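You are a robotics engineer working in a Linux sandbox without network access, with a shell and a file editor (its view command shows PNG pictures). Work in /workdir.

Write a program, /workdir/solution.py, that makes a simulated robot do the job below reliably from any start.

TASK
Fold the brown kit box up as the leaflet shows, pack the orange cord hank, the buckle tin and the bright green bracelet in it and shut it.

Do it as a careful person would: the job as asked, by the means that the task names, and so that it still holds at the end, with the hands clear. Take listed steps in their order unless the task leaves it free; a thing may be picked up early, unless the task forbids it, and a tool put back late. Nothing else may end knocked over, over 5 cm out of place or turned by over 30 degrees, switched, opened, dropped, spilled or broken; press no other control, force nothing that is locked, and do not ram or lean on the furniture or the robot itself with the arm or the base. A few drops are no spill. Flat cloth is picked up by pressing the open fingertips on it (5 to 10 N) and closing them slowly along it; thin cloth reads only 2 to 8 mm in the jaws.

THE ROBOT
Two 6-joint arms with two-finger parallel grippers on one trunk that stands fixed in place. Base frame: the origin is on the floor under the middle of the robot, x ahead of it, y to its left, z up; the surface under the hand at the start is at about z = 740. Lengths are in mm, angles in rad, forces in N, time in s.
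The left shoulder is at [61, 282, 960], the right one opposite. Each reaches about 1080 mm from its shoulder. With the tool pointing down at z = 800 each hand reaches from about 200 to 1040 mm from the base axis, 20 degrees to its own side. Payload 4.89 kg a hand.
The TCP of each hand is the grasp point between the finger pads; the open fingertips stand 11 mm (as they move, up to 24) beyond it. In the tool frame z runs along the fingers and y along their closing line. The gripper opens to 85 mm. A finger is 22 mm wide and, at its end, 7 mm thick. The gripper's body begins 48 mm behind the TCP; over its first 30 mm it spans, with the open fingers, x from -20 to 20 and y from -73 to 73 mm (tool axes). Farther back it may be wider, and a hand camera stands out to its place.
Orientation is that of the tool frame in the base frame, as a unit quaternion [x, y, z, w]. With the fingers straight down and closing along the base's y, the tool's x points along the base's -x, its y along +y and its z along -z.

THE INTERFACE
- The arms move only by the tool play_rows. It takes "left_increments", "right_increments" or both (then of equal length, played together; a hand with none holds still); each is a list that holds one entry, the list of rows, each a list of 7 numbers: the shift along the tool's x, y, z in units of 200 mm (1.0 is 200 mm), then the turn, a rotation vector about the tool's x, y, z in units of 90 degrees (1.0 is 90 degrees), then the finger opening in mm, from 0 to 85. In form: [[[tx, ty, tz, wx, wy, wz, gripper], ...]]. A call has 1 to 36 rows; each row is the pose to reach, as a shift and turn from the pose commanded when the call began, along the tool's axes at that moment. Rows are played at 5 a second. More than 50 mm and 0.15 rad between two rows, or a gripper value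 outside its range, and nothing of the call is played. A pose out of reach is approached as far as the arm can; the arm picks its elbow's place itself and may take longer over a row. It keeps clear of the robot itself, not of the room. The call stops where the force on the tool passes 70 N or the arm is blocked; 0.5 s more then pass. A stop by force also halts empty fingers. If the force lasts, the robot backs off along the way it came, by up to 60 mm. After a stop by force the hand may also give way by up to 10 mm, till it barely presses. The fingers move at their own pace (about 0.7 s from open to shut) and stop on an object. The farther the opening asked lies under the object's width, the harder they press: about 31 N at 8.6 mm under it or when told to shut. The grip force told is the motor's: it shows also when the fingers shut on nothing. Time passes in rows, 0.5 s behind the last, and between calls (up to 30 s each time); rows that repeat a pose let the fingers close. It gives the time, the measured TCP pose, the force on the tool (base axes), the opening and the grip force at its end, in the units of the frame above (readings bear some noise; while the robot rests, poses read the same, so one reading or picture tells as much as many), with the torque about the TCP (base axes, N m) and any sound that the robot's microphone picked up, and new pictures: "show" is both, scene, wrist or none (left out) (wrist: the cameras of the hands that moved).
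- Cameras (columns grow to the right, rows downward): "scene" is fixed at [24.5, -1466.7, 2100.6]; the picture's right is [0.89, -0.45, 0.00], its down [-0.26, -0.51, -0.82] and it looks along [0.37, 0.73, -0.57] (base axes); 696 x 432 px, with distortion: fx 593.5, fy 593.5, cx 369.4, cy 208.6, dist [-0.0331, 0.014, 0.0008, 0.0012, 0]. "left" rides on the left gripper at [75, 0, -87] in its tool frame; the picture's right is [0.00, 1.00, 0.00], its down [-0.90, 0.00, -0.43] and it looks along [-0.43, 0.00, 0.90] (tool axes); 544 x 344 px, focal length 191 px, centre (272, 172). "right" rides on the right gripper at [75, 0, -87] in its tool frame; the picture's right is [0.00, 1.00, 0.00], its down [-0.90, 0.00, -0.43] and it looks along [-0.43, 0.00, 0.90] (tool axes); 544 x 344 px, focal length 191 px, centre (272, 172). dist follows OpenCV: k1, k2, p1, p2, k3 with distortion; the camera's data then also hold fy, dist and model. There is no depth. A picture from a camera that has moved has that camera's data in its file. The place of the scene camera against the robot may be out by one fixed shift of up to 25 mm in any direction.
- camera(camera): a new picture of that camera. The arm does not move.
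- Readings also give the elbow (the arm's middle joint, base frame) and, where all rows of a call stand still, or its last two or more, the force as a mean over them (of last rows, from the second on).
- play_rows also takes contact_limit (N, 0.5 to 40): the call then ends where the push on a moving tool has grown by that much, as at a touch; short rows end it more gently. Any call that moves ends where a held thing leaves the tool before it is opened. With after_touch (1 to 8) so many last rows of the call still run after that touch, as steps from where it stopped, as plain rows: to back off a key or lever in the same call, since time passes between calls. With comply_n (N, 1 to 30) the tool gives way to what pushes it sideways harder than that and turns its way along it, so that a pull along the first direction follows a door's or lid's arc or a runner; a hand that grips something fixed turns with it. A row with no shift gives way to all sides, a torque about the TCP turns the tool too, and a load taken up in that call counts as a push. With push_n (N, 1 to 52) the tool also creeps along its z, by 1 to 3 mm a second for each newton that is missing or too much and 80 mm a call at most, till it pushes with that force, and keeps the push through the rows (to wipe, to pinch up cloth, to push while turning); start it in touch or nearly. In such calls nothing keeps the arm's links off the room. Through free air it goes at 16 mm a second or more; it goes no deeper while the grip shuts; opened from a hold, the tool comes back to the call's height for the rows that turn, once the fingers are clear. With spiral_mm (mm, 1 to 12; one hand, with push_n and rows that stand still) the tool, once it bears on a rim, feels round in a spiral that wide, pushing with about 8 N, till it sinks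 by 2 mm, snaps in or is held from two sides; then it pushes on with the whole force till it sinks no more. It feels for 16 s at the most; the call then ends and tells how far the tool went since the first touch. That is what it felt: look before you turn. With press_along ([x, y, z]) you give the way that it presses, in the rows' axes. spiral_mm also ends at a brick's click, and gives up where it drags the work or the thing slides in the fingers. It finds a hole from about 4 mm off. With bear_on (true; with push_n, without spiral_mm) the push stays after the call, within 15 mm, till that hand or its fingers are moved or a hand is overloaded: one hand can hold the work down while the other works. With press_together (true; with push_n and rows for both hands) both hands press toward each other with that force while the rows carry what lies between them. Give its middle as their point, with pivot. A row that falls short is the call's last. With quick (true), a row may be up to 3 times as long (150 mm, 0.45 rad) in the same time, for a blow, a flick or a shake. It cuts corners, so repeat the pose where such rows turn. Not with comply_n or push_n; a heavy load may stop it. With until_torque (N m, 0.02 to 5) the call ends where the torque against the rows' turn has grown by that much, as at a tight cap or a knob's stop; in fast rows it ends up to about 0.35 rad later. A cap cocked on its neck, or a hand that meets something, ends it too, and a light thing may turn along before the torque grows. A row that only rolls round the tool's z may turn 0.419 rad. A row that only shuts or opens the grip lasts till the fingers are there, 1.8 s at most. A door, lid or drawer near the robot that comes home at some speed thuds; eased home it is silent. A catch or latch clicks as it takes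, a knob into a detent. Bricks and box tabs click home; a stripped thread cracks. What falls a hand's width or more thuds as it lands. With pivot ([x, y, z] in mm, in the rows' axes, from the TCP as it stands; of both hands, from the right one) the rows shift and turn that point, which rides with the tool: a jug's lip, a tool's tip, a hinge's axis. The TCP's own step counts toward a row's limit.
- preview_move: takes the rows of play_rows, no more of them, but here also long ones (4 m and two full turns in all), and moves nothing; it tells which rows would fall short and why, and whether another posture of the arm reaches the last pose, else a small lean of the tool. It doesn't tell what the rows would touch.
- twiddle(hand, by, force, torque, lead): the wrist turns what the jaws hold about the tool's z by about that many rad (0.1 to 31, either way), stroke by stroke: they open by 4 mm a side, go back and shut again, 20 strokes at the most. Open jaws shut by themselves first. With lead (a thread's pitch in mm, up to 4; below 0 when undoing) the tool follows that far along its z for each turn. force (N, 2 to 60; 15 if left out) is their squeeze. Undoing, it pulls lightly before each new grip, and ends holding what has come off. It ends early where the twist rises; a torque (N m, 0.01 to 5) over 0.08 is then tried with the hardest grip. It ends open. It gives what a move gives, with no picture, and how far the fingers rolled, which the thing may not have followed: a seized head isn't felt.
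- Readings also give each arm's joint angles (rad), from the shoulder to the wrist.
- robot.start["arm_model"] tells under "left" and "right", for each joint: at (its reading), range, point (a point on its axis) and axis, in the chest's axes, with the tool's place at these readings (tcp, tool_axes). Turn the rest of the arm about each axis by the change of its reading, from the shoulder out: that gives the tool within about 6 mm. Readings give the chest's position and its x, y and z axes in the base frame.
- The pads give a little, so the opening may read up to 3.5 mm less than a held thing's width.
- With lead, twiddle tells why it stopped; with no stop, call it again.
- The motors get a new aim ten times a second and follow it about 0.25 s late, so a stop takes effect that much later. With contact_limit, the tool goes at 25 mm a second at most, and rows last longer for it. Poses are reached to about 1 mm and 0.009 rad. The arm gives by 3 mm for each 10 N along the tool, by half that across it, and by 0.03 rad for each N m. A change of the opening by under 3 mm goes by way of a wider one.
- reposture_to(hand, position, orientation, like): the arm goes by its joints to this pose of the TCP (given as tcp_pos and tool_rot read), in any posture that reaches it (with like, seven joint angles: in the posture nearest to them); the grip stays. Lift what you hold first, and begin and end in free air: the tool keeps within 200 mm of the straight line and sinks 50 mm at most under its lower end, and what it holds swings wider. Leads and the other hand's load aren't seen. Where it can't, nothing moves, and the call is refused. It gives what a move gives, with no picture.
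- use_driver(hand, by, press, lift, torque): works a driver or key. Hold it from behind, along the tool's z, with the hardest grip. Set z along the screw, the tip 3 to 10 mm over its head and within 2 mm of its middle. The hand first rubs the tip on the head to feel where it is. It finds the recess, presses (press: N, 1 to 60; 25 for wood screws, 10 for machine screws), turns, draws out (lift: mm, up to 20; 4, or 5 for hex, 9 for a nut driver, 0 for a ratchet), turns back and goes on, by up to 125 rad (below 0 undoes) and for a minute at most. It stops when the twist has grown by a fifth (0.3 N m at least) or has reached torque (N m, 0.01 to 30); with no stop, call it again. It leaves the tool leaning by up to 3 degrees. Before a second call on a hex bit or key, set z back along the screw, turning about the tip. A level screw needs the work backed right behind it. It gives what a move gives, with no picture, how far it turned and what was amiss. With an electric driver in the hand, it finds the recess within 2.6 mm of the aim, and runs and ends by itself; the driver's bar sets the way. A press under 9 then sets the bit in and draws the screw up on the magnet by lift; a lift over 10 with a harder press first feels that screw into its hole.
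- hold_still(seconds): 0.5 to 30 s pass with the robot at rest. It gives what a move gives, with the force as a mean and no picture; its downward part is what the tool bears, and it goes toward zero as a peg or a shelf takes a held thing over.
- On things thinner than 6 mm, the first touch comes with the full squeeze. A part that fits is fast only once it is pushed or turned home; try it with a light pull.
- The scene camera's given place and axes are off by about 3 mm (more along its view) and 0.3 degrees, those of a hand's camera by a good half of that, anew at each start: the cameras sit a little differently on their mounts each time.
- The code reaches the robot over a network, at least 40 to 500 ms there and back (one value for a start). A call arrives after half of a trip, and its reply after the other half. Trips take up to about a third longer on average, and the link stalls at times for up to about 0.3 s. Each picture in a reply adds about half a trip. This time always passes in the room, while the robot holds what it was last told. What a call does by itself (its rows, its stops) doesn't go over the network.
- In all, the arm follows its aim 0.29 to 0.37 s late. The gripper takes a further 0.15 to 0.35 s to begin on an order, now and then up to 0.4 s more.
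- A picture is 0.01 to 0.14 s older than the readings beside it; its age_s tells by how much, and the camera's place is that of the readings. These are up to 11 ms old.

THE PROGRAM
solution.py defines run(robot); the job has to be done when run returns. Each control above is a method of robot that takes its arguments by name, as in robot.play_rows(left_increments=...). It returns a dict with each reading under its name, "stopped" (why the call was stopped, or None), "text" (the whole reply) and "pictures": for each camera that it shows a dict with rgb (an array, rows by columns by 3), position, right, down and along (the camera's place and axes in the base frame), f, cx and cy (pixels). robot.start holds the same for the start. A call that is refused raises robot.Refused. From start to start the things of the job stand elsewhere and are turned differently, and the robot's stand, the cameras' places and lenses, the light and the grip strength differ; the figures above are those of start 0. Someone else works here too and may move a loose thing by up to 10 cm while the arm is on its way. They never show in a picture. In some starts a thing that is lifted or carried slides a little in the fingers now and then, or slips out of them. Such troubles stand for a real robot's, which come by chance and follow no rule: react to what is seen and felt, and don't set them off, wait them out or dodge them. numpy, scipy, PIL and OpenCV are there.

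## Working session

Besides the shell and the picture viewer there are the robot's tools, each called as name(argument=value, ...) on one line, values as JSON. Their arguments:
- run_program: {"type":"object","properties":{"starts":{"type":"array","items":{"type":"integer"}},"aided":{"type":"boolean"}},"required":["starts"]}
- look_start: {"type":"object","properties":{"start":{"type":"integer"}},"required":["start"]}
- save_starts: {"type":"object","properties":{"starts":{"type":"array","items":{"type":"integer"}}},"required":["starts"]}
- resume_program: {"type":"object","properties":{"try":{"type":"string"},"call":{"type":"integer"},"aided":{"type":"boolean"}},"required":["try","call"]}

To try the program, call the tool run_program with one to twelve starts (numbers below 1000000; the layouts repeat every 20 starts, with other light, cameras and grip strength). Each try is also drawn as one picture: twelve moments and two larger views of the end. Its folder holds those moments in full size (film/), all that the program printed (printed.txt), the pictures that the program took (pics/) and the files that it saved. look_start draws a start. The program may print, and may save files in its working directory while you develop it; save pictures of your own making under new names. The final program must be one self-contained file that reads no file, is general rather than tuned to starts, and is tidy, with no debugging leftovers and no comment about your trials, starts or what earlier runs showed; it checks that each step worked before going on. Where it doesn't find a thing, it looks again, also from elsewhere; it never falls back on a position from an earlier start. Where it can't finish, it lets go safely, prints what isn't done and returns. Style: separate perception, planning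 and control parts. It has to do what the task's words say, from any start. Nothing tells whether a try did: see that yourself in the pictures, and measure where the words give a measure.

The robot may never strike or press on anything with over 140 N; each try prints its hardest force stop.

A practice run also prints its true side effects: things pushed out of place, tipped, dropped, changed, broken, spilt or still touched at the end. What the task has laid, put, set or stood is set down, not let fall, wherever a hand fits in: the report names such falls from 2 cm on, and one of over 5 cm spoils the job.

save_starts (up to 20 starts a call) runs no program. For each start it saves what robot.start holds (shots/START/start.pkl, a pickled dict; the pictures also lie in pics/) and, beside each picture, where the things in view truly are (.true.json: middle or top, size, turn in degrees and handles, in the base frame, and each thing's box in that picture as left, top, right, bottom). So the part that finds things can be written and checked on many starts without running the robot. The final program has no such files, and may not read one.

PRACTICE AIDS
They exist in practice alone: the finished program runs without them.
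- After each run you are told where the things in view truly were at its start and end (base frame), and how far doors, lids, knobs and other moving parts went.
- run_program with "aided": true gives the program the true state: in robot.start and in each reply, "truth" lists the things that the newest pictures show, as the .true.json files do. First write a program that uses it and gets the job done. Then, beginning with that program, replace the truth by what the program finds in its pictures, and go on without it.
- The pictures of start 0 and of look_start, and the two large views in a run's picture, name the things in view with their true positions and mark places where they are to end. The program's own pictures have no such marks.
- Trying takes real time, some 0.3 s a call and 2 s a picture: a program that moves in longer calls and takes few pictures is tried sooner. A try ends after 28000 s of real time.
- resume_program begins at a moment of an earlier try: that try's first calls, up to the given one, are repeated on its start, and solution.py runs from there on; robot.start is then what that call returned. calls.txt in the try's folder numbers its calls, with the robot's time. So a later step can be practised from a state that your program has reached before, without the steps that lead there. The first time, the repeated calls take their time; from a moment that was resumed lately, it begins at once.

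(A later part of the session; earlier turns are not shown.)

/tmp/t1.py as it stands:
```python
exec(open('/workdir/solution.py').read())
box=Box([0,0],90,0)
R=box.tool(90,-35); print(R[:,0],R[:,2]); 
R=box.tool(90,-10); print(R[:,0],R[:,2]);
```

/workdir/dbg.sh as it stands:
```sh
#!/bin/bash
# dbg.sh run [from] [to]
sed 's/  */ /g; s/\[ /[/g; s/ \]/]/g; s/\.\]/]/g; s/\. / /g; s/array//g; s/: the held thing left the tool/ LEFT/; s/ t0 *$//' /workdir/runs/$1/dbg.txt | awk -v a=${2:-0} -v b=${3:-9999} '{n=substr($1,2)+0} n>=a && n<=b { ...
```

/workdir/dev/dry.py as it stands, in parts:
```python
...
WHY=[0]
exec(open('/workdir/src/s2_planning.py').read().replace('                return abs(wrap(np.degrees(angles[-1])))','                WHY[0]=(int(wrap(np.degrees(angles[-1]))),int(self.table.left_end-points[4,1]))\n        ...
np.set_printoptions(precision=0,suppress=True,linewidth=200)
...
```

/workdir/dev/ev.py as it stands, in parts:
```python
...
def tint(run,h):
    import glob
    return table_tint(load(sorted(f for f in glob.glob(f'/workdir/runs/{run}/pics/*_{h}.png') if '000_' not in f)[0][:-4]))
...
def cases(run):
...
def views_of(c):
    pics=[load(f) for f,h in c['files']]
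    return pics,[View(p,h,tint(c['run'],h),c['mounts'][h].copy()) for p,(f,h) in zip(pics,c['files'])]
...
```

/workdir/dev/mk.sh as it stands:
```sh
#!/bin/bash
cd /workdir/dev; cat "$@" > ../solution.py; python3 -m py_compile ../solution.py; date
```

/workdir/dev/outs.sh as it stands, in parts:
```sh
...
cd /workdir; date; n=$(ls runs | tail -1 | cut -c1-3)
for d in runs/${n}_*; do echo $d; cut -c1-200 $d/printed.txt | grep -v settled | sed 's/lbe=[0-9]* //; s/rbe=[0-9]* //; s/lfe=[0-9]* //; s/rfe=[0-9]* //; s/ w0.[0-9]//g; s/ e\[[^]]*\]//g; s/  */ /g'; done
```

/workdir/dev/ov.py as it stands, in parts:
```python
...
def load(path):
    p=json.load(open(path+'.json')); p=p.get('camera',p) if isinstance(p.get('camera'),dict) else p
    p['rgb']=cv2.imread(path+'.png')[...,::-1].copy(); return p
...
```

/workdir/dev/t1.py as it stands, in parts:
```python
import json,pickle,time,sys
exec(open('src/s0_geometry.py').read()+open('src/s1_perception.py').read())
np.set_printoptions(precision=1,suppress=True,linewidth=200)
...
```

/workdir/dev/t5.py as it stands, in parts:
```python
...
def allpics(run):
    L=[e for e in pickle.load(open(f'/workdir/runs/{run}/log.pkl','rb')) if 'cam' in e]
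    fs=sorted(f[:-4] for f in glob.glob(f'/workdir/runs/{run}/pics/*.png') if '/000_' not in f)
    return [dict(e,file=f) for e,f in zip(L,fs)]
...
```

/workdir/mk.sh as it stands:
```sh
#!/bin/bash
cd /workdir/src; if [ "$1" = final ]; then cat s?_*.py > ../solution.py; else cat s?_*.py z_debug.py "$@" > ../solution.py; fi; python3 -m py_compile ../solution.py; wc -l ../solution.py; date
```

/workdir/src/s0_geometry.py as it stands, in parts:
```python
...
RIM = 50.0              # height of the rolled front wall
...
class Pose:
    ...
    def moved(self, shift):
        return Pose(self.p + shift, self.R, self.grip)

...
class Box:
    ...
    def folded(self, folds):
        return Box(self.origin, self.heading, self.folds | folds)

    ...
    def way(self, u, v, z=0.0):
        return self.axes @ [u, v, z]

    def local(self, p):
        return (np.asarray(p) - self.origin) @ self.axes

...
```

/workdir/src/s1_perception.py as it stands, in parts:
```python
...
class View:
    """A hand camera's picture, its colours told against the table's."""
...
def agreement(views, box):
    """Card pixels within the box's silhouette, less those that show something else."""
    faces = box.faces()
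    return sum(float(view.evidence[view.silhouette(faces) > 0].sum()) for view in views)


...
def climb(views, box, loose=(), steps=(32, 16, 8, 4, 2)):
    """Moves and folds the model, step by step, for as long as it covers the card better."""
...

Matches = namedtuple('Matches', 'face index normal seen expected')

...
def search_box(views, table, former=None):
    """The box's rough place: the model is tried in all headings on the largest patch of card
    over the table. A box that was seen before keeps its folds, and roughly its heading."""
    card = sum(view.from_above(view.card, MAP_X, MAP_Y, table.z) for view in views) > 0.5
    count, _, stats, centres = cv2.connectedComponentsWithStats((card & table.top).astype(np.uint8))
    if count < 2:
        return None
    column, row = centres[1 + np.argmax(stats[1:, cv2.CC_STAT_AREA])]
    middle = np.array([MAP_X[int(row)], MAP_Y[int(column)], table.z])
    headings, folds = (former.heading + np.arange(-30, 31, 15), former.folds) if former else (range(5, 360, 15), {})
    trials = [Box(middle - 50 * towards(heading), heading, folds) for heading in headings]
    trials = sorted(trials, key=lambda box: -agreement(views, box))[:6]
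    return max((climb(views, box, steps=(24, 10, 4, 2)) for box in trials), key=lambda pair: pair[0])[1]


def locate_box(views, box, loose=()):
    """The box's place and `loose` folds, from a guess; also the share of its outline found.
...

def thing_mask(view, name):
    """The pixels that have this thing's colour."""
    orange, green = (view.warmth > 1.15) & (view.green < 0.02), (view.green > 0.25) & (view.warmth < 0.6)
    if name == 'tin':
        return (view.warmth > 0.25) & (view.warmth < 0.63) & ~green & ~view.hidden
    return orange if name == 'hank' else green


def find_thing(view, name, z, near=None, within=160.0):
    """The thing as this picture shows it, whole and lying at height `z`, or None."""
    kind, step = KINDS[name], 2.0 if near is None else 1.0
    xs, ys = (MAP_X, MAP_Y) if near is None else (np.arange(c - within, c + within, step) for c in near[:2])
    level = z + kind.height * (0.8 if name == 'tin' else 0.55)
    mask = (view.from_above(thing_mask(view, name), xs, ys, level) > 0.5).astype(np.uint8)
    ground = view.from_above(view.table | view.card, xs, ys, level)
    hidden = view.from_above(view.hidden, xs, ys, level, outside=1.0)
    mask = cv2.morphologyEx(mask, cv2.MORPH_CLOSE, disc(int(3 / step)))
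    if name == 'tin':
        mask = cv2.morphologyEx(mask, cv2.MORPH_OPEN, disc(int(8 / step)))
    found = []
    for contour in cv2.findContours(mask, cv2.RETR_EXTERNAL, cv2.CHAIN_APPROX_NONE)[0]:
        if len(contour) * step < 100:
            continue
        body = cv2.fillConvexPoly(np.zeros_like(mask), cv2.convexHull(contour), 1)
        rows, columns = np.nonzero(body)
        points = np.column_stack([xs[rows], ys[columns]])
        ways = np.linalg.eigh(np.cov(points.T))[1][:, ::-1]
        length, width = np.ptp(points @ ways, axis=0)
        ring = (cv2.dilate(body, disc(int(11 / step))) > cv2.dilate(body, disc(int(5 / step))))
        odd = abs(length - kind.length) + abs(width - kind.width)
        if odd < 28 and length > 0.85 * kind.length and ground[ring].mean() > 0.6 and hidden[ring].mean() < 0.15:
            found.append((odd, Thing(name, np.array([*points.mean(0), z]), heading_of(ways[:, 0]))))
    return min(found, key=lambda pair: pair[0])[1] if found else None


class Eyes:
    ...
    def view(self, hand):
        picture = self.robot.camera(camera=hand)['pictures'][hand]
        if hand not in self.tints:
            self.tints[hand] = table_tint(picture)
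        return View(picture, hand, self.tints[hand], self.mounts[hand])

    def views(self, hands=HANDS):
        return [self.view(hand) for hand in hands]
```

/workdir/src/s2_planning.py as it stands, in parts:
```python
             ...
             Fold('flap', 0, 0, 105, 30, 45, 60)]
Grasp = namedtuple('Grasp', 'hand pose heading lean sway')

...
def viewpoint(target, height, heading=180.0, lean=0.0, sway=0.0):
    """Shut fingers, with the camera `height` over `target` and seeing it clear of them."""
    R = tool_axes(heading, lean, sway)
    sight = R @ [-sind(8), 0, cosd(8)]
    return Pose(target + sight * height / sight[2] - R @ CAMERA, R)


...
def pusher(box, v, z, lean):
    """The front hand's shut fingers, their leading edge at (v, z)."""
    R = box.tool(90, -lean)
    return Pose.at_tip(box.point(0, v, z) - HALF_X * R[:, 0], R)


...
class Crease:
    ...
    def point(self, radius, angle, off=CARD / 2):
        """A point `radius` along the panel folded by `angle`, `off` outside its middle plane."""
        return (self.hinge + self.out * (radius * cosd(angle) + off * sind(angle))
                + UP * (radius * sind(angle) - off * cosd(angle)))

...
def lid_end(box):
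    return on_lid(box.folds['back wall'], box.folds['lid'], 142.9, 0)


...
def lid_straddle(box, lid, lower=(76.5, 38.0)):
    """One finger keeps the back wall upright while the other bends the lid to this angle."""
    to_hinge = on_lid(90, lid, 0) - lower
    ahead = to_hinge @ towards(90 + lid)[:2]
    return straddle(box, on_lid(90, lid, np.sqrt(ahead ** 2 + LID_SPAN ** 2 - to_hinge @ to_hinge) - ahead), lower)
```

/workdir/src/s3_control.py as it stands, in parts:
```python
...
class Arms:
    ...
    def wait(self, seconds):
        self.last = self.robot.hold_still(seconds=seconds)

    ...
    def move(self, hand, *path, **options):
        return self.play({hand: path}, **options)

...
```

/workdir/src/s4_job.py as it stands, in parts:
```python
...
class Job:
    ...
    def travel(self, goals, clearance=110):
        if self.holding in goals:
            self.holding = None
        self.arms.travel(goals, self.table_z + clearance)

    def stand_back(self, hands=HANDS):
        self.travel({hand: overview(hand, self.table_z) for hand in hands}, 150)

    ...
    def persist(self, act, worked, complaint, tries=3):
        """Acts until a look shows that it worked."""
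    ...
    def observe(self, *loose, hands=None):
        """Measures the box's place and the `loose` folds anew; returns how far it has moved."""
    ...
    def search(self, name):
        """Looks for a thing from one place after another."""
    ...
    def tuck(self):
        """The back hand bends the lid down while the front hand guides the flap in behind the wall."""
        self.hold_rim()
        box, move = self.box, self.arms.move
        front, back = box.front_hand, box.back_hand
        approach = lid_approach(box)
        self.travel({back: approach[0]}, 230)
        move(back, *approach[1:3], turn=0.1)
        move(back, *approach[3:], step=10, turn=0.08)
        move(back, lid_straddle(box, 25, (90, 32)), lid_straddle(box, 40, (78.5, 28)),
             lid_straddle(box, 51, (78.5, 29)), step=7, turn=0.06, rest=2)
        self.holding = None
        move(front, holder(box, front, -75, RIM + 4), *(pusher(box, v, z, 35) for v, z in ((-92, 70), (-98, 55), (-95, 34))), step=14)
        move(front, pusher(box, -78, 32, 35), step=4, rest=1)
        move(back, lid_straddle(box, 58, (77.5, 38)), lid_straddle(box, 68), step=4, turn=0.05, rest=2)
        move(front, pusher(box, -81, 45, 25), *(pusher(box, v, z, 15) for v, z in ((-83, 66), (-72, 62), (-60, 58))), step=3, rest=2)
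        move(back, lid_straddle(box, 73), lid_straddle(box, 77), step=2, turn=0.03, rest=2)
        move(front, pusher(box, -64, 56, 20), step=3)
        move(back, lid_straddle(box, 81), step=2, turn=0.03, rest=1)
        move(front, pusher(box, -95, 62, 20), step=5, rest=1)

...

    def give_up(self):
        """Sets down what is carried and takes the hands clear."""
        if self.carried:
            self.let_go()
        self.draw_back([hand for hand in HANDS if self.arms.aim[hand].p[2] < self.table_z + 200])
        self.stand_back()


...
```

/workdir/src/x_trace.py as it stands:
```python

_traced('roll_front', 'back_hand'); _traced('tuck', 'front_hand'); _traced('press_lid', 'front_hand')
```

View /workdir/tmp/m.png

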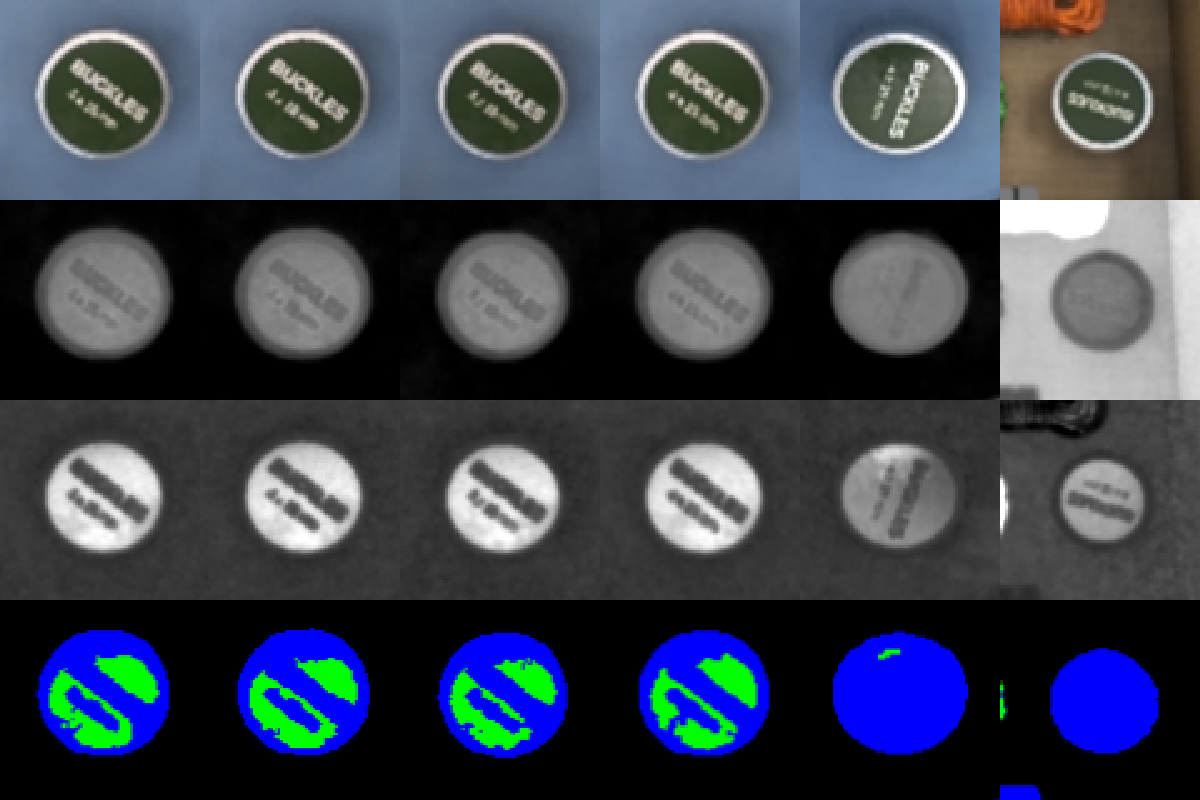

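```bash
cd /workdir && python3 - <<'E'
p='src/s1_perception.py'; s=open(p).read()
old=s[s.index("def thing_mask"):s.index("def find_thing")]
new='''def thing_mask(view, name):
    """The pixels that have this thing's colour."""
    if name == 'tin':
        return (view.warmth > 0.25) & (view.warmth < 0.63) & (view.green < 0.36) & ~view.hidden
    if name == 'hank':
        return (view.warmth > 1.15) & (view.green < 0.02)
    return (view.green > 0.29) & (view.warmth < 0.6)


'''
s=s.replace(old,new)
s=s.replace("""Matches = namedtuple(""","""def likeliest(views, boxes, steps=(24, 10, 4, 2)):
    \"\"\"Of these guesses, the one that covers the card best once it is moved into place.\"\"\"
    return max((climb(views, box, steps=steps) for box in boxes), key=lambda pair: pair[0])[1]


Matches = namedtuple(""")
s=s.replace("""    trials = sorted(trials, key=lambda box: -agreement(views, box))[:6]
    return max((climb(views, box, steps=(24, 10, 4, 2)) for box in trials), key=lambda pair: pair[0])[1]
""","""    return likeliest(views, sorted(trials, key=lambda box: -agreement(views, box))[:6])
""")
open(p,'w').write(s)

p='src/s2_planning.py'; s=open(p).read()
s=s.rstrip()+'''


def lid_states(box, *states):
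    return [box.folded(dict(zip(('back wall', 'lid', 'flap'), state))) for state in states]


def flap_sweep(box):
    """From the foot of the front wall, the shut fingers rise before the flap's tip and take it in
    over the rim. They sink with it as it swings, since it would bind if it had to slide on them."""
    return [pusher(box, -86, 44, 25), *(pusher(box, v, z, 15) for v, z in (
        (-98, 58), (-98, 67), (-89, 66), (-78, 60), (-68, 57.5), (-60, 57)))]


'''
s=s.replace("Grasp = namedtuple(","""# The back wall, the lid and the flap, as they may be found while the box is being shut.
FLAP_IN, FLAP_OUT = [(89, 82, 95), (88, 76, 100)], [(90, 72, 55), (88, 80, 55), (87, 66, 60)]
LID_SHUT, LID_SPRUNG = [(87, 93, 88)], [(51, 52, 65), (45, 21, 57)]
Grasp = namedtuple(""")
open(p,'w').write(s)

p='src/s4_job.py'; s=open(p).read()
old=s[s.index("        move(back, lid_straddle(box, 58"):s.index("    def give_up")]
new='''        move(back, lid_straddle(box, 58, (77.5, 38)), lid_straddle(box, 70), step=4, turn=0.05, rest=2)
        move(front, *flap_sweep(box), step=3, rest=2)
        move(back, lid_straddle(box, 74), lid_straddle(box, 78), step=2, turn=0.03, rest=2)
        move(front, pusher(box, -64, 56.5, 20), step=3)
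        move(back, lid_straddle(box, 82), step=2, turn=0.03, rest=1)
        move(front, pusher(box, -100, 62, 20), step=5, rest=3)
        self.box = likeliest([self.eyes.view(front)], lid_states(box, *FLAP_IN, *FLAP_OUT), steps=(4, 2))

    def press_lid(self):
        box, front = self.box, self.box.front_hand
        self.travel({front: pusher(box, -28, 92, 20)}, 110)
        self.arms.move(front, pusher(box, -28, 55, 20), step=2, rest=25)

    def shut(self):
        def flap_is_in():
            return lid_end(self.box)[1] < 90 and self.box.folds['flap'] > 80

        def close(_):
            if not flap_is_in():
                self.tuck()
            if flap_is_in():
                self.press_lid()
            for hand, away in ((self.box.back_hand, 60), (self.box.front_hand, -60)):
                self.arms.move(hand, self.arms.aim[hand].moved(self.box.way(0, away, 80)), step=8)

        def is_shut():
            self.stand_back([self.box.back_hand])
            self.travel({self.box.front_hand: viewpoint(self.box.point(0, -40, 25), 220, lean=35)}, 230)
            self.arms.wait(5)
            self.box = likeliest(self.eyes.views(), lid_states(self.box, *LID_SHUT, *FLAP_IN, *LID_SPRUNG))
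            self.observe()
            self.stand_back()
            return lid_end(self.box)[1] < RIM + 8

        self.persist(close, is_shut, 'the lid does not stay shut', tries=5)

'''
s=s.replace(old,new); open(p,'w').write(s)
E
cat > dev/t6.py <<'E'
__name__='x'
exec(open('/workdir/dev/t5.py').read()+open('/workdir/src/s2_planning.py').read())
def near_box(run,n): return [c for c in cases(run) if c['n']<=n][-1]
for run,n in (('037_start1',344),('037_start1',396),('037_start4',354)):
    e=next(e for e in allpics(run) if e['n']>=n); c=near_box(run,n); v=View(load(e['file']),e['cam'],tint(run,e['cam']),c['mounts'][e['cam']])
    print([(int(s),c['got'].local(b.origin)[:2].round().tolist()) for b in lid_states(c['got'],*FLAP_IN,*FLAP_OUT) for s,b in [climb([v],b,steps=(4,2))]])
for run,n in (('037_start1',360),('037_start1',408),('037_start4',366),('036_start4',358),('036_start1',364),('036_start1',432)):
    c=[c for c in cases(run) if c['n']==n][0]; pics,vs=views_of(c); g=c['guess'].folded({'near side':90,'near wing':94,'far side':90}); t0=time.time()
    print([int(climb(vs,b,steps=(24,10,4,2))[0]) for b in lid_states(g,*LID_SHUT,*FLAP_IN,*LID_SPRUNG)],end=' ')
    b,q=locate_box(vs,likeliest(vs,lid_states(g,*LID_SHUT,*FLAP_IN,*LID_SPRUNG))); t=c['truth']
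    print(b.origin-t.origin,'q%.2f'%q,[(round(b.folds[k]),round(t.folds[k])) for k in ('back wall','lid','flap')],lid_end(b),'%.1fs'%(time.time()-t0))
E
python3 dev/t6.py; python3 dev/t1.py | cut -c1-200 | tail -22
```

```text
0 580.0 586.0 [ 3.4 -0.8] -0.5 [ 0.3 -0.7] -0.1 q0.93  h:-- t:-[3 0] b:[-2 -3]-27[1 0]23 2.5s hank yaw -51.0
1 580.0 588.0 [2.6 2.8] 0.2 [0.4 0.2] -0.2 q0.99  h:[2 0]0- t:[ 1 -2][0 0] b:[ 0 -3]39[-1 -1]-53 1.9s hank yaw 69.0
2 586.0 584.0 [3.4 1.2] 0.5 [0.7 0.5] 0.1 q0.99  h:-- t:-[3 1] b:-[4 0]15 2.0s hank yaw -25.0
3 630.0 580.0 [3.1 0.3] -0.4 [ 0.5 -0.3] 0.0 q0.71  h:-- t:[-3  4][0 0] b:-- 2.1s hank yaw -116.0
4 576.0 540.0 [7.1 0. ] -0.0 [1.8 2.6] -0.2 q0.98  h:-- t:-[1 3] b:[1 6]-24[-1  3]12 2.1s hank yaw -47.0
5 574.0 640.0 [ 4.7 -2. ] 0.4 [-0.7 -0.4] -0.1 q0.80  h:-- t:[  7 -13][0 1] b:-[-5  2]56 2.0s hank yaw 164.0
6 574.0 534.0 [ 2.6 -0.2] 0.6 [-1.6  2.3] 0.1 q0.74  h:-- t:[1 2][ 0 -2] b:-[-6 -4]-78 1.7s hank yaw -16.0
7 624.0 638.0 [ 1.6 -1.2] -0.4 [1.3 1.4] -0.1 q0.86  h:[3 2]0- t:-[3 2] b:-[ 3 -1]66 1.8s hank yaw 93.0
8 574.0 588.0 [2.4 2.2] -0.3 [-0.8  0.4] -0.1 q0.98  h:-- t:[-1 -5][2 1] b:[ 0 -1]50[2 2]-46 2.1s hank yaw 74.0
9 582.0 634.0 [2.1 6. ] 0.6 [0.7 1.8] 0.2 q0.85  h:-- t:[ 3 -1][2 2] b:[1 0]30[3 1]27 2.2s hank yaw -96.0
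10 584.0 634.0 [0.9 1.7] 0.9 [-1.1 -0.4] -0.1 q0.85  h:[ 0 -1]0- t:[-2  1][0 1] b:[-6  2]82[-2  1]-9 1.8s hank yaw 44.0
11 622.0 630.0 [ 5.1 -4.7] -0.5 [ 1.2 -3. ] 0.0 q0.99  h:-[-2 -9]-3 t:[ 3 -7][ 2 -2] b:-[ 2 -2]-22 2.1s hank yaw 85.0
12 576.0 534.0 [-0.1  0.7] -0.0 [-2.7  1. ] 0.0 q0.92  h:-- t:[3 0][-2  0] b:-[-6  0]3 2.4s hank yaw -112.0
13 632.0 580.0 [3.7 1. ] 0.7 [ 1. -1.] -0.0 q0.97  h:[-2 -2]0- t:[ 2 -3][1 2] b:[ 3 -2]-32[3 1]10 2.2s hank yaw 20.0
14 574.0 536.0 [4.4 4.2] 0.3 [0.3 1.2] -0.1 q0.98  h:[-5 -1]2- t:[0 1][1 3] b:-[0 0]58 1.9s hank yaw 43.0
15 576.0 532.0 [ 3.7 -0.9] 0.4 [ 1.  -1.4] 0.3 q0.96  h:-- t:[-1 -2][ 3 -1] b:-- 2.1s hank yaw 37.0
16 576.0 632.0 [ 7.4 -1.8] -0.1 [ 2.3 -1.4] -0.1 q0.99  h:[-1  0]1- t:[2 0][ 5 -2] b:[2 3]-79[ 6 -2]-29 2.1s hank yaw -25.0
17 624.0 632.0 [0.4 1.2] 0.2 [-3.2 -1.2] -0.1 q0.98  h:-- t:[ 2 -4][-3 -1] b:-- 1.5s hank yaw 27.0
18 574.0 632.0 [ 4.3 -2.2] -0.0 [ 0.8 -2.7] -0.0 q0.97  h:-- t:-[ 1 -3] b:-[ 0 -5]46 2.1s hank yaw 167.0
19 616.0 634.0 [ 5.4 -1.8] 0.2 [ 2.7 -0.9] -0.0 q0.63  h:-- t:[ 6 -6][-4  2] b:-[-6 -1]30 2.2s hank yaw 171.0Traceback (most recent call last):
  File "/workdir/dev/t6.py", line 5, in <module>
    e=next(e for e in allpics(run) if e['n']>=n); c=near_box(run,n); v=View(load(e['file']),e['cam'],tint(run,e['cam']),c['mounts'][e['cam']])
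                                                                                                                        ~~~~~~~~~~~^^^^^^^^^^
KeyError: 'left'
```

```bash
cd /workdir && sed -i "s/def near_box(run,n): return \[c for c in cases(run) if c\['n'\]<=n\]\[-1\]/def near_box(run,n): return [c for c in cases(run) if c['n']<=n and len(c['mounts'])==2][-1]/" dev/t6.py && python3 dev/t6.py
```

```text
[(49818, [-0.0, -20.0]), (53365, [-2.0, -20.0]), (55294, [-2.0, -4.0]), (52716, [-2.0, -8.0]), (45807, [-12.0, -8.0])]
[(40445, [-0.0, -2.0]), (36515, [-4.0, -2.0]), (33910, [-4.0, 12.0]), (37320, [0.0, 12.0]), (25539, [-12.0, 4.0])]
[(44051, [-2.0, -6.0]), (40813, [-8.0, -6.0]), (37882, [-4.0, 10.0]), (41295, [-2.0, 8.0]), (29124, [-16.0, 2.0])]
[11903, 11423, 11184, 23255, 11609] [ 0.9 -0.9  0. ] q0.93 [(50, 86), (50, 49), (65, 81)] [ 80.6 178.4] 1.3s
[17854, 17498, 16796, 9318, 6791] [ 0.7 -0.9  0. ] q0.98 [(87, 87), (92, 93), (88, 86)] [-64.2  50.5] 1.2s
[17741, 17392, 16610, 9756, 7823] [0.6 0.9 0. ] q0.98 [(86, 87), (93, 94), (88, 86)] [-63.4  49.6] 1.1s
[5884, 6252, 5457, 9322, 21153] [1.  1.5 0. ] q0.95 [(45, 45), (22, 21), (57, 57)] [167.  165.8] 1.9s
[12541, 12129, 11817, 18016, 6842] [ 0.3 -1.1  0. ] q0.82 [(53, 45), (57, 56), (65, 17)] [ 57.6 173.7] 1.1s
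[13680, 13121, 12799, 15704, 7241] [ 0.9 -1.   0. ] q0.83 [(49, 50), (58, 56), (65, -46)] [ 66.8 173.8] 1.3s
```

```bash
cd /workdir && printf "\n_traced('roll_front', None); _traced('tuck', 'front_hand'); _traced('press_lid', 'front_hand')\n" > src/x_trace.py && ./mk.sh x_trace.py
```

```text
1656 ../solution.py
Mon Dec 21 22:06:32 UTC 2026
```

run_program(starts=[3,17,18,7], aided=true)

```text
start 3: the program ran to its end; ended at 770 s after 345 calls; force stops 0; side effects: none; picture: runs/038_start3/film.png
truly, at the start (base frame, mm): brown kit box middle [774.0, 43.0, 741.0], turned 159.0 degrees; orange cord hank middle [866.0, 345.0, 750.0], turned -116.0 degrees; brown kit box inside top [774.0, 41.0, 743.0], turned 159.0 degrees; buckle tin middle [709.0, -350.0, 749.0], turned 14.0 degrees; bright green bracelet middle [967.0, -113.0, 749.0], turned -45.0 degrees; brown kit box lid flap middle [670.0, -223.0, 741.0], turned to 0.0 degrees (shut 90.0, open 0.0); brown kit box right front ear middle [709.0, 178.0, 741.0], turned to -0.0 degrees (shut 90.0, open 0.0); brown kit box right side middle [672.0, 83.0, 741.0], turned to -0.0 degrees (shut 90.0, open 0.0); brown kit box left lid wing middle [795.0, -178.0, 741.0], turned to 0.0 degrees (shut 90.0, open 0.0); brown kit box lid middle [703.0, -139.0, 741.0], turned to -0.0 degrees (shut 90.0, open 0.0); brown kit box front wall middle [811.0, 136.0, 741.0], turned to -0.0 degrees (shut 90.0, open 0.0); brown kit box wall top middle [821.0, 161.0, 741.0], turned to -0.0 degrees (shut 90.0, open 0.0); brown kit box inner wall middle [830.0, 186.0, 741.0], turned to 0.0 degrees (shut 90.0, open 0.0); brown kit box right lid wing middle [609.0, -105.0, 741.0], turned to 0.0 degrees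 (shut 90.0, open 0.0); brown kit box right back ear middle [636.0, -10.0, 741.0], turned to 0.0 degrees (shut 90.0, open 0.0); brown kit box back wall middle [738.0, -51.0, 741.0], turned to -0.0 degrees (shut 90.0, open 0.0)
truly, at the end (base frame, mm): brown kit box middle [688.0, 6.0, 741.0], turned 179.0 degrees; brown kit box inside top [688.0, 4.0, 743.0], turned 179.0 degrees; brown kit box wall top middle [689.0, 79.0, 789.0], turned to 89.6 degrees (shut 90.0, open 0.0)
truly, parts that move: brown kit box lid flap turns from 90 (shut) to 0 (open) degrees: 0 at the start, 0 to 109.5 on the way, 85.6 at the end; brown kit box right front ear turns from 90 (shut) to 0 (open) degrees: -0 at the start, -55.2 to 162.7 on the way, 89.6 at the end; brown kit box right side turns from 90 (shut) to 0 (open) degrees: -0 at the start, -1.7 to 153.6 on the way, 90.5 at the end; brown kit box left lid wing turns from 90 (shut) to 0 (open) degrees: 0 at the start, 0 to 159.7 on the way, 93.9 at the end; brown kit box lid turns from 90 (shut) to 0 (open) degrees: -0 at the start, -0.2 to 94.1 on the way, 94.1 at the end; brown kit box front wall turns from 90 (shut) to 0 (open) degrees: -0 at the start, -0 to 90.7 on the way, 89.4 at the end; brown kit box wall top turns from 90 (shut) to 0 (open) degrees: -0 at the start, -0 to 97.8 on the way, 89.6 at the end; brown kit box inner wall turns from 90 (shut) to 0 (open) degrees: 0 at the start, 0 to 109.2 on the way, 89.6 at the end
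The box is folded, packed and shut.

start 17: the program ran to its end; ended at 1004 s after 395 calls; force stops 0; side effects: none; picture: runs/038_start17/film.png
truly, at the start (base frame, mm): brown kit box middle [820.0, 1.0, 741.0], turned -7.0 degrees; orange cord hank middle [912.0, 544.0, 750.0], turned 27.0 degrees; brown kit box inside top [820.0, 3.0, 743.0], turned -7.0 degrees; buckle tin middle [858.0, -270.0, 749.0], turned 108.0 degrees; bright green bracelet middle [1042.0, -85.0, 749.0], turned 7.0 degrees; brown kit box inner wall middle [800.0, -151.0, 741.0], turned to 0.0 degrees (shut 90.0, open 0.0); brown kit box left front ear middle [697.0, -86.0, 741.0], turned to -0.0 degrees (shut 90.0, open 0.0); brown kit box wall top middle [803.0, -125.0, 741.0], turned to -0.0 degrees (shut 90.0, open 0.0); brown kit box left lid wing middle [745.0, 211.0, 741.0], turned to 0.0 degrees (shut 90.0, open 0.0); brown kit box left back ear middle [723.0, 114.0, 741.0], turned to 0.0 degrees (shut 90.0, open 0.0); brown kit box front wall middle [807.0, -98.0, 741.0], turned to -0.0 degrees (shut 90.0, open 0.0); brown kit box lid middle [844.0, 195.0, 741.0], turned to 0.0 degrees (shut 90.0, open 0.0); brown kit box left side middle [710.0, 15.0, 741.0], turned to 0.0 degrees (shut 90.0, open 0.0); brown kit box lid flap middle [856.0, 285.0, 741.0], turned to 0.0 degrees (shut 90.0, open 0.0); brown kit box right front ear middle [916.0, -114.0, 741.0], turned to -0.0 degrees (shut 90.0, open 0.0); brown kit box back wall middle [832.0, 101.0, 741.0], turned to -0.0 degrees (shut 90.0, open 0.0)
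truly, at the end (base frame, mm): brown kit box inside top [684.0, -2.0, 743.0], turned -1.0 degrees; brown kit box wall top middle [683.0, -78.0, 789.0], turned to 88.8 degrees (shut 90.0, open 0.0)
truly, parts that move: brown kit box inner wall turns from 90 (shut) to 0 (open) degrees: 0 at the start, 0 to 108.8 on the way, 90.3 at the end; brown kit box left front ear turns from 90 (shut) to 0 (open) degrees: -0 at the start, -53.6 to 163 on the way, 89.6 at the end; brown kit box wall top turns from 90 (shut) to 0 (open) degrees: -0 at the start, -0 to 97.5 on the way, 88.8 at the end; brown kit box left lid wing turns from 90 (shut) to 0 (open) degrees: 0 at the start, -2.5 to 156.2 on the way, 92 at the end; brown kit box left back ear turns from 90 (shut) to 0 (open) degrees: 0 at the start, -53.5 to 162.3 on the way, 89.4 at the end; brown kit box front wall turns from 90 (shut) to 0 (open) degrees: -0 at the start, -0 to 90.7 on the way, 89.4 at the end; brown kit box lid turns from 90 (shut) to 0 (open) degrees: 0 at the start, -0.3 to 93.7 on the way, 93.7 at the end; brown kit box left side turns from 90 (shut) to 0 (open) degrees: 0 at the start, -2.1 to 153.1 on the way, 90.3 at the end
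The box is folded, packed and shut.

start 18: the program ran to its end; ended at 518 s after 194 calls; force stops 1, the hardest at 70 N; side effects: none; picture: runs/038_start18/film.png
truly, at the start (base frame, mm): brown kit box middle [819.0, 33.0, 741.0], turned 9.0 degrees; orange cord hank middle [995.0, 408.0, 750.0], turned 167.0 degrees; brown kit box inside top [819.0, 35.0, 743.0], turned 9.0 degrees; buckle tin middle [715.0, -321.0, 749.0], turned 101.0 degrees; bright green bracelet middle [1020.0, -161.0, 749.0], turned 126.0 degrees; brown kit box left front ear middle [726.0, -84.0, 741.0], turned to -0.0 degrees (shut 90.0, open 0.0); brown kit box left lid wing middle [691.0, 215.0, 741.0], turned to 0.0 degrees (shut 90.0, open 0.0); brown kit box inner wall middle [842.0, -119.0, 741.0], turned to 0.0 degrees (shut 90.0, open 0.0); brown kit box wall top middle [838.0, -92.0, 741.0], turned to -0.0 degrees (shut 90.0, open 0.0); brown kit box left back ear middle [696.0, 116.0, 741.0], turned to 0.0 degrees (shut 90.0, open 0.0); brown kit box left side middle [710.0, 17.0, 741.0], turned to 0.0 degrees (shut 90.0, open 0.0); brown kit box front wall middle [834.0, -66.0, 741.0], turned to -0.0 degrees (shut 90.0, open 0.0); brown kit box lid flap middle [777.0, 316.0, 741.0], turned to 0.0 degrees (shut 90.0, open 0.0); brown kit box lid middle [790.0, 226.0, 741.0], turned to 0.0 degrees (shut 90.0, open 0.0); brown kit box back wall middle [804.0, 132.0, 741.0], turned to -0.0 degrees (shut 90.0, open 0.0); brown kit box right front ear middle [943.0, -52.0, 741.0], turned to -0.0 degrees (shut 90.0, open 0.0)
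truly, at the end (base frame, mm): brown kit box middle [675.0, 11.0, 741.0], turned 0.0 degrees; orange cord hank middle [995.0, 408.0, 750.0], turned 167.0 degrees; brown kit box inside top [675.0, 13.0, 743.0], turned 0.0 degrees; buckle tin middle [758.0, -320.0, 749.0], turned 100.0 degrees; bright green bracelet middle [1020.0, -161.0, 749.0], turned 126.0 degrees; brown kit box inner wall middle [675.0, -78.0, 794.0], turned to 75.7 degrees (shut 90.0, open 0.0); brown kit box wall top middle [675.0, -98.0, 780.0], turned to 28.1 degrees (shut 90.0, open 0.0)
truly, parts that move: brown kit box left front ear turns from 90 (shut) to 0 (open) degrees: -0 at the start, -60.3 to 162.9 on the way, 91.7 at the end; brown kit box left lid wing turns from 90 (shut) to 0 (open) degrees: 0 at the start, 0 to 0.3 on the way, 0.2 at the end; brown kit box inner wall turns from 90 (shut) to 0 (open) degrees: 0 at the start, 0 to 137 on the way, 75.7 at the end; brown kit box wall top turns from 90 (shut) to 0 (open) degrees: -0 at the start, -0 to 56.6 on the way, 28.1 at the end; brown kit box left back ear turns from 90 (shut) to 0 (open) degrees: 0 at the start, -60.3 to 166.8 on the way, 96.7 at the end; brown kit box left side turns from 90 (shut) to 0 (open) degrees: 0 at the start, -1 to 155.1 on the way, 91.2 at the end; brown kit box front wall turns from 90 (shut) to 0 (open) degrees: -0 at the start, -0 to 91.1 on the way, 47.4 at the end; brown kit box lid flap turns from 90 (shut) to 0 (open) degrees: 0 at the start, 0 to 0.3 on the way, 0.3 at the end
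Stopped while locking the front wall: the front wall does not lock. Not done: locking the front wall, folding the lid's wings and flap, raising the back wall, packing the bracelet, packing the tin, packing the hank, checking the contents, shutting the lid

start 7: the program ran to its end; ended at 783 s after 357 calls; force stops 0; side effects: none; picture: runs/038_start7/film.png
truly, at the start (base frame, mm): brown kit box middle [776.0, 257.0, 741.0], turned 165.0 degrees; orange cord hank middle [945.0, 510.0, 750.0], turned 93.0 degrees; brown kit box inside top [776.0, 255.0, 743.0], turned 165.0 degrees; buckle tin middle [746.0, -177.0, 749.0], turned 81.0 degrees; bright green bracelet middle [996.0, -236.0, 749.0], turned 101.0 degrees; brown kit box right front ear middle [698.0, 385.0, 741.0], turned to -0.0 degrees (shut 90.0, open 0.0); brown kit box right side middle [670.0, 286.0, 741.0], turned to -0.0 degrees (shut 90.0, open 0.0); brown kit box wall top middle [810.0, 379.0, 741.0], turned to -0.0 degrees (shut 90.0, open 0.0); brown kit box front wall middle [803.0, 353.0, 741.0], turned to -0.0 degrees (shut 90.0, open 0.0); brown kit box inner wall middle [817.0, 405.0, 741.0], turned to 0.0 degrees (shut 90.0, open 0.0); brown kit box right back ear middle [644.0, 190.0, 741.0], turned to 0.0 degrees (shut 90.0, open 0.0); brown kit box left front ear middle [910.0, 326.0, 741.0], turned to -0.0 degrees (shut 90.0, open 0.0); brown kit box back wall middle [750.0, 160.0, 741.0], turned to -0.0 degrees (shut 90.0, open 0.0); brown kit box left side middle [882.0, 227.0, 741.0], turned to 0.0 degrees (shut 90.0, open 0.0); brown kit box lid flap middle [700.0, -19.0, 741.0], turned to 0.0 degrees (shut 90.0, open 0.0); brown kit box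 right lid wing middle [627.0, 92.0, 741.0], turned to 0.0 degrees (shut 90.0, open 0.0)
truly, at the end (base frame, mm): brown kit box inside top [686.0, 9.0, 743.0], turned -179.0 degrees; brown kit box wall top middle [685.0, 84.0, 789.0], turned to 90.1 degrees (shut 90.0, open 0.0)
truly, parts that move: brown kit box right front ear turns from 90 (shut) to 0 (open) degrees: -0 at the start, -51.3 to 162.9 on the way, 89.6 at the end; brown kit box right side turns from 90 (shut) to 0 (open) degrees: -0 at the start, -2.2 to 152.5 on the way, 89.9 at the end; brown kit box wall top turns from 90 (shut) to 0 (open) degrees: -0 at the start, -0 to 97.7 on the way, 90.1 at the end; brown kit box front wall turns from 90 (shut) to 0 (open) degrees: -0 at the start, -0.1 to 90.7 on the way, 89.4 at the end; brown kit box inner wall turns from 90 (shut) to 0 (open) degrees: 0 at the start, 0 to 109.4 on the way, 89 at the end; brown kit box right back ear turns from 90 (shut) to 0 (open) degrees: 0 at the start, -51.2 to 163.9 on the way, 89.4 at the end; brown kit box left front ear turns from 90 (shut) to 0 (open) degrees: -0 at the start, -59.9 to 163.2 on the way, 89.6 at the end; brown kit box back wall turns from 90 (shut) to 0 (open) degrees: -0 at the start, -1 to 90.7 on the way, 87.4 at the end
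The box is folded, packed and shut.
```

```bash
cd /workdir; ./dbg.sh 038_start18 | sed -n '/ear ffe/,$p' | sed 's/ w0.[0-9]//g; s/lbe=[0-9]* //; s/rbe=[0-9]* //; s/B\[[^]]*\] f\[[^]]*\]//' | cut -c1-170
```

```text
#128  ear ffe 100 | lfe=-32 ls=89 rfe=96 rs=92
#134  ear nfe 95 | lfe=94 ls=89 rfe=96 rs=92
#136  box r [679 -2] 90.3 q0.95 err[-0 -2] 0.3
#136  -- roll_front
#137   F*[-194.7 11] f[0.2 0.3]
#138   F*[-184.8 0.3] f[-12.8 3.9]
#139   F*[-184.1 7.6] f[-11.5 0.3]
#140   F*[-90.3 79] f[-1.5 0.5]
#141   F*[-196 80.4] f[-0.1 0.4]
#142   F*[-197.9 22.3] f[0.1 0.3] w21.8
#143   F*[-66.2 46.1] f[-3.9 -0.8] w54.6
#144   F*[-63.6 20.5] f[-4.4 14.4] w43.8
#145   F*[-66 20.2] f[-2.6 12.6] w43.1
#146   F*[-69.1 19.8] f[-1.3 7.6] w43.1
#147   F*[-71.5 19.3] f[-1.8 4.4] w42.2
#148   F*[-72.6 19.1] f[1 0.3] w42.2
#149   F*[-72.8 22.9] f[-1.3 -0.2] w41.3
#150   F*[-72.1 29.2] f[-1.7 2.7] w34.3
#151   F*[-72 29.3] f[-0.9 0.8] w34.3
#152  >> row 4 (right hand) LEFT
#154   F*[-72.2 29.2] f[0.2 6.3] w34.5
#155   F*[-73 104.9] f[-0.1 -0.1] w30.4
#158  box r [679.1 -1] 90.2 q0.94 err[-0.9 -1] 0.2 t0 fw:45 wt:38 iw:26 |fw=50 iw=52 lfe=94 ls=88 rfe=96 rs=92 wt=6
#158  -- roll_front
#159   F*[-197.5 22] f[0.1 -0.9] w22.1
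#160   F*[-64.2 45.6] f[-1.7 1.6] w50.8
#161   F*[-62.6 12.5] f[2 1.5] w30.3
#162   F*[-64.3 11.3] f[3.7 0] w26.3
#163   F*[-66.5 11] f[5.6 -3] w21.6
#164   F*[-70.3 12.2] f[6.5 -4.8] w14.4
#165   F*[-72.6 13.7] f[1.3 -13] w9.3
#166   F*[-72.3 13.6] f[1.5 0.3] w16.3
#167   F*[-72.6 14.5] f[1.4 1.2] w30.2
#168   F*[-74.2 98.3] f[0.1 0.1] w30.2
#169   F*[-72.3 65.7] f[-0.1 -0.3]
#170   F*[-70.1 49.9] f[-2.3 25.5]
#172  box r [680 -13.1] 90.4 q0.58 err[0.9 -13.1] 0.4 t0 fw:65 |fw=51 iw=79 lfe=94 ls=90 rfe=96 rs=92 wt=28
#172  -- roll_front
#173   F*[-196.9 22.9] f[0.1 0.9] w22.0
#174   F*[-63.2 45.8] f[-1.1 -0.3] w50.8
#175   F*[-65.2 23.5] f[-9.4 20.4] w46.3
#176   F*[-65 23.4] f[-1.8 18.9] w46.3
#177   F*[-65.2 23.3] f[7.8 13] w46.3
#178   F*[-65.7 23.4] f[13.6 8.6] w46.3
#179   F*[-66.4 23.3] f[15.9 2] w46.3
#180   F*[-68.3 23.7] f[14.8 0.4] w46.3
#181   F*[-69.5 24.8] f[11.3 -5.6] w46.3
#182   F*[-69.7 24.1] f[1 -0.1] w46.3
#183   F*[-69.7 24.1] f[0.7 0.2] w46.3
#184  >> row 2 (left hand): the force on the tool passed its limit at 70 N (the readings are from after the stop)
#186  !! roll_front stopped in row 2 (left hand): the force on the tool passed its limit at 70 N (the readings are from after the stop); the commanded pose is now the mea
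#191  box r [678.7 -2.3] 90.0 q0.74 err[0.7 -1.3] -0.0 t0 fw:46 wt:82 iw:21 |fw=48 iw=76 lfe=92 ls=91 rfe=89 rs=92 wt=28
#194  end iw=76 wt=28 cpu 12
```

```bash
cd /workdir && cat > brief.sh <<'E'
#!/bin/bash
# brief.sh run : only the unusual lines
python3 - "$@" <<'P'
import re,sys,subprocess
for run in sys.argv[1:]:
    out=[]; n=0
    for l in subprocess.run(['/workdir/dbg.sh',run],capture_output=True,text=True).stdout.split('\n'):
        l=re.sub(r'\s+',' ',l).strip(); w=l.split(' ')
        if len(w)<2: continue
        if w[1]=='box':
            m=re.search(r'err\[(\S+) (\S+)\] (\S+)',l); q=float(re.search(r' q(\S+)',l).group(1))
            if q<0.6 or (m and int(w[0][1:])>75 and (max(abs(float(m.group(1))),abs(float(m.group(2))))>3.2 or abs(float(m.group(3)))>1.2)): out.append(l.split('|')[0])
        elif w[1]=='thing':
            m=re.search(r'err\[(\S+) (\S+)\]',l)
            if ('None' in l and int(w[0][1:])>4) or (m and max(abs(float(m.group(1))),abs(float(m.group(2))))>4.5) or re.search('tilt[1-9]',l): out.append(l)
        elif w[1]=='ear':
            if not 85<=int(w[3])<=100: out.append(l.split('|')[0])
        elif w[1]=='picked': out.append(w[0]+' '+w[2][0]+w[3][0]+''.join(x+' ' for x in w[4:7] if '[180 0 0]' not in l).strip())
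        elif w[1] in('!!','--') or (w[1]=='>>' and 'LEFT' not in l): out.append(l)
    print(run,'; '.join(out))
P
E
chmod +x brief.sh; ./brief.sh 038_start3 038_start17 038_start7 038_start18; for s in 3 17 7; do echo $s; ./dbg.sh 038_start$s | sed -n '/-- tuck/,$p' | grep -v '>>' | tail -15 | head -11 | sed 's/|.*lbe.*//; s/fw=[0-9]* iw=[0-9]* //; s/wt=[0-9]* //; s/ w0.[0-9]//g' | cut -c1-150; done
```

```text
038_start3 #6 thing hank l None true [866.0, 345.0, 750.0] tilt0; #14 tr; #29 box lr [774 42.8] -111.2 q0.48 err[0.1 0.2] -0.2; #29 box lr [774 42.8] -111.2 q0.47 err[0.1 0.2] -0.2; #42 box lr [715.6 5.5] -95.8 q0.58 err[-0.3 0.6] 0.2; #131 -- roll_front; #151 >> heard: click, click; #223 br[45 -10 0]; #237 br; #255 tr; #274 hl[244 0 0]; #291 -- tuck; #330 -- press_lid
038_start17 #5 thing hank l None true [912.0, 544.0, 750.0] tilt0; #5 thing hank r None true [912.0, 544.0, 750.0] tilt0; #7 thing hank l None true [912.0, 544.0, 750.0] tilt0; #114 -- roll_front; #133 >> heard: click, click; #225 br[45 -20 0]; #239 br; #243 !! carry stopped in row 25 (right hand) LEFT; the commanded pose is now the measured one; #257 br[135 0 0]; #277 tr; #296 hl[-152 20 0]; #310 hl[-152 0 0]; #314 !! carry stopped in row 17 (left hand) LEFT; the commanded pose is now the measured one; #326 hl[179 0 0]; #342 -- tuck; #380 -- press_lid
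038_start7 #6 thing hank l None true [945.0, 510.0, 750.0] tilt0; #14 tr; #125 -- roll_front; #147 >> heard: click, click; #223 br[45 -10 0]; #237 br; #255 tr; #274 hl[93 -10 0]; #288 hl[92 0 0]; #304 -- tuck; #341 -- press_lid
038_start18 #5 thing hank l None true [995.0, 408.0, 750.0] tilt0; #5 thing hank r None true [995.0, 408.0, 750.0] tilt0; #7 thing hank l None true [995.0, 408.0, 750.0] tilt0; #15 tr; #136 -- roll_front; #158 -- roll_front; #172 box r [680 -13.1] 90.4 q0.58 err[0.9 -13.1] 0.4 t0 fw:65 ; #172 -- roll_front; #184 >> row 2 (left hand): the force on the tool passed its limit at 70 N (the readings are from after the stop); #186 !! roll_front stopped in row 2 (left hand): the force on the tool passed its limit at 70 N (the readings are from after the stop); the commanded pose is now the measured one
3
#309  F[-66.3 55.8] f[0.7 28.6] B*[104.6 64] f[0.9 -0.1] w70.1 | bw=73 lid=28 box[-1.7 0.5] t1
#311  F[-65.9 55.8] f[-0.8 29.6] B*[57.7 57.3] f[2 0.5] w70.1 | bw=91 lid=49 lf=61 box[-1.7 0.5] t1
#313  F*[-103.3 27.8] f[-0.2 0.2] B[57.4 57] f[-0.2 2.2] w70.4 | bw=91 lid=48 box[-0.8 -1.5]
#315  F*[-87.9 25.9] f[-2.3 0] B[57.6 56.8] f[1.6 0.8] w70.4 | bw=91 lid=48 lf=61 box[-1.8 -0.5]
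#317  B*[46.4 55.8] f[0.7 1.2] w70.4 | bw=91 lid=68 lf=61 box[-1.8 -0.5]
#319  F*[-71.6 54.3] f[-2.3 -0] B[46.8 58.5] f[2.6 5.8] w70.9 | bw=90 lid=67 lf=101 box[-0.8 -0.5]
#321  F[-71.7 54.5] f[-2.8 -0.2] B*[44.6 53.2] f[3 5] w71.2 | bw=90 lid=75 lf=110 box[-0.8 -0.5]
#323  F*[-74.5 53.3] f[-2.3 -0.7] B[44.4 52.6] f[2 3.7] w70.8 | bw=91 lid=75 lf=104 box[-0.8 -0.5]
#325  F[-74.8 52.8] f[-2.9 0.5] B*[43.8 51.5] f[3.6 6.4] w71.9 | bw=90 lid=79 lf=104 box[-0.8 -0.5]
#329  F*[-110.1 57.7] f[-0.2 0] B[42.9 48.8] f[0.6 1.8] w70.3 | bw=88 lid=84 lf=93 box[-1.8 -3.5]
#330  -- press_lid
17
#359  B*[104.5 63.4] f[0.3 0] w70.2 F[-67.6 54.3] f[-3.1 25.6] | bw=74 lid=26 box[0.2 0.3]
#361  B*[57.9 58] f[2.6 0.7] w70.2 F[-67.9 54.2] f[-2.4 26] | bw=91 lid=48 lf=55 box[0.2 0.3]
#363  B[57.8 57.8] f[1.1 1.7] w70.8 F*[-104.4 29.8] f[-0.8 -0.3] | bw=91 lid=47 box[0.2 -0.7]
#365  B[57.8 57.8] f[0.3 1.6] w70.8 F*[-88.8 27.8] f[0.5 -0.2] | bw=91 lid=47 box[0.2 -0.7]
#367  B*[46.3 55.9] f[1.9 1.1] w70.4 F[-88.9 28.2] f[-1.5 -0.1] | bw=91 lid=68 lf=55 box[0.2 -1.7]
#369  B[47 59.2] f[2.9 7.5] w71.9 F*[-71.9 55.3] f[-3.6 -0.2] | bw=87 lid=68 lf=98 box[1.2 -1.7]
#373  B*[43.6 53.7] f[3 3.7] w70.4 F[-70.7 53] f[-2.5 0.1] | bw=90 lid=75 lf=113 box[1.2 -1.7]
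#375  B[43.3 53.2] f[2.4 2.2] w70.0 F*[-73.8 51.5] f[-2.9 0.5] | bw=91 lid=75 lf=108 box[1.2 -1.7]
#377  B*[43.2 51.8] f[3.4 4.3] w70.9 F[-74 50.9] f[-3.9 0] | bw=90 lid=79 lf=108 box[1.2 -1.7]
#379  B[42.5 49.1] f[0.9 1.4] w69.5 F*[-109.4 58] f[-0.1 0.1] | bw=90 lid=82 lf=95 box[0.2 -2.7]
#380  -- press_lid
7
#320  F[-66.5 55.7] f[-0.9 27.4] B*[103.3 64.5] f[0.6 -0.4] w70.9 | bw=75 lid=27 box[0 1.1] t1
#322  F[-66.4 55.6] f[-1.7 28] B*[56.5 57.3] f[2.3 0.8] w71.2 | bw=91 lid=50 lf=62 box[0 1.1] t1
#324  F*[-104.4 27.9] f[0.1 -0.1] B[55.8 56.8] f[-0.1 2.3] w70.7 | bw=91 lid=46 box[0.1 -4.9]
#326  F*[-87.4 25.6] f[-4 0.3] | bw=91 lid=50 lf=62 box[0 0.1]
#328  F[-87.5 25.9] f[-3.4 0.3] B*[45.6 56] f[3.6 0.7] w70.7 | bw=91 lid=68 lf=62 box[0.1 -0.9]
#330  F*[-71.2 54.2] f[-2.6 -0.1] B[45.7 58.6] f[2.4 6.2] w71.1 | bw=90 lid=66 lf=105 box[1.1 -2.9]
#332  F[-71.1 54.3] f[-2.4 -1.1] B*[42.9 53.4] f[1.6 5.6] w71.1 | bw=90 lid=75 lf=116 box[1.1 -2.9]
#334  F*[-74.5 53] f[-2.2 -1] B[42.9 52.4] f[1.8 3.4] w70.9 | bw=90 lid=76 lf=108 box[1.1 -2.9]
#336  F[-74.6 52.6] f[-2.4 -0.1] B*[42.8 51.3] f[4.3 4.6] w72.1 | bw=88 lid=81 lf=106 box[1.1 -2.9]
#340  F*[-110.6 58] f[0 0.1] B[42.9 49.4] f[0.5 2.1] w70.2 | bw=87 lid=84 lf=92 box[0.1 -5.9]
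#341  -- press_lid
```

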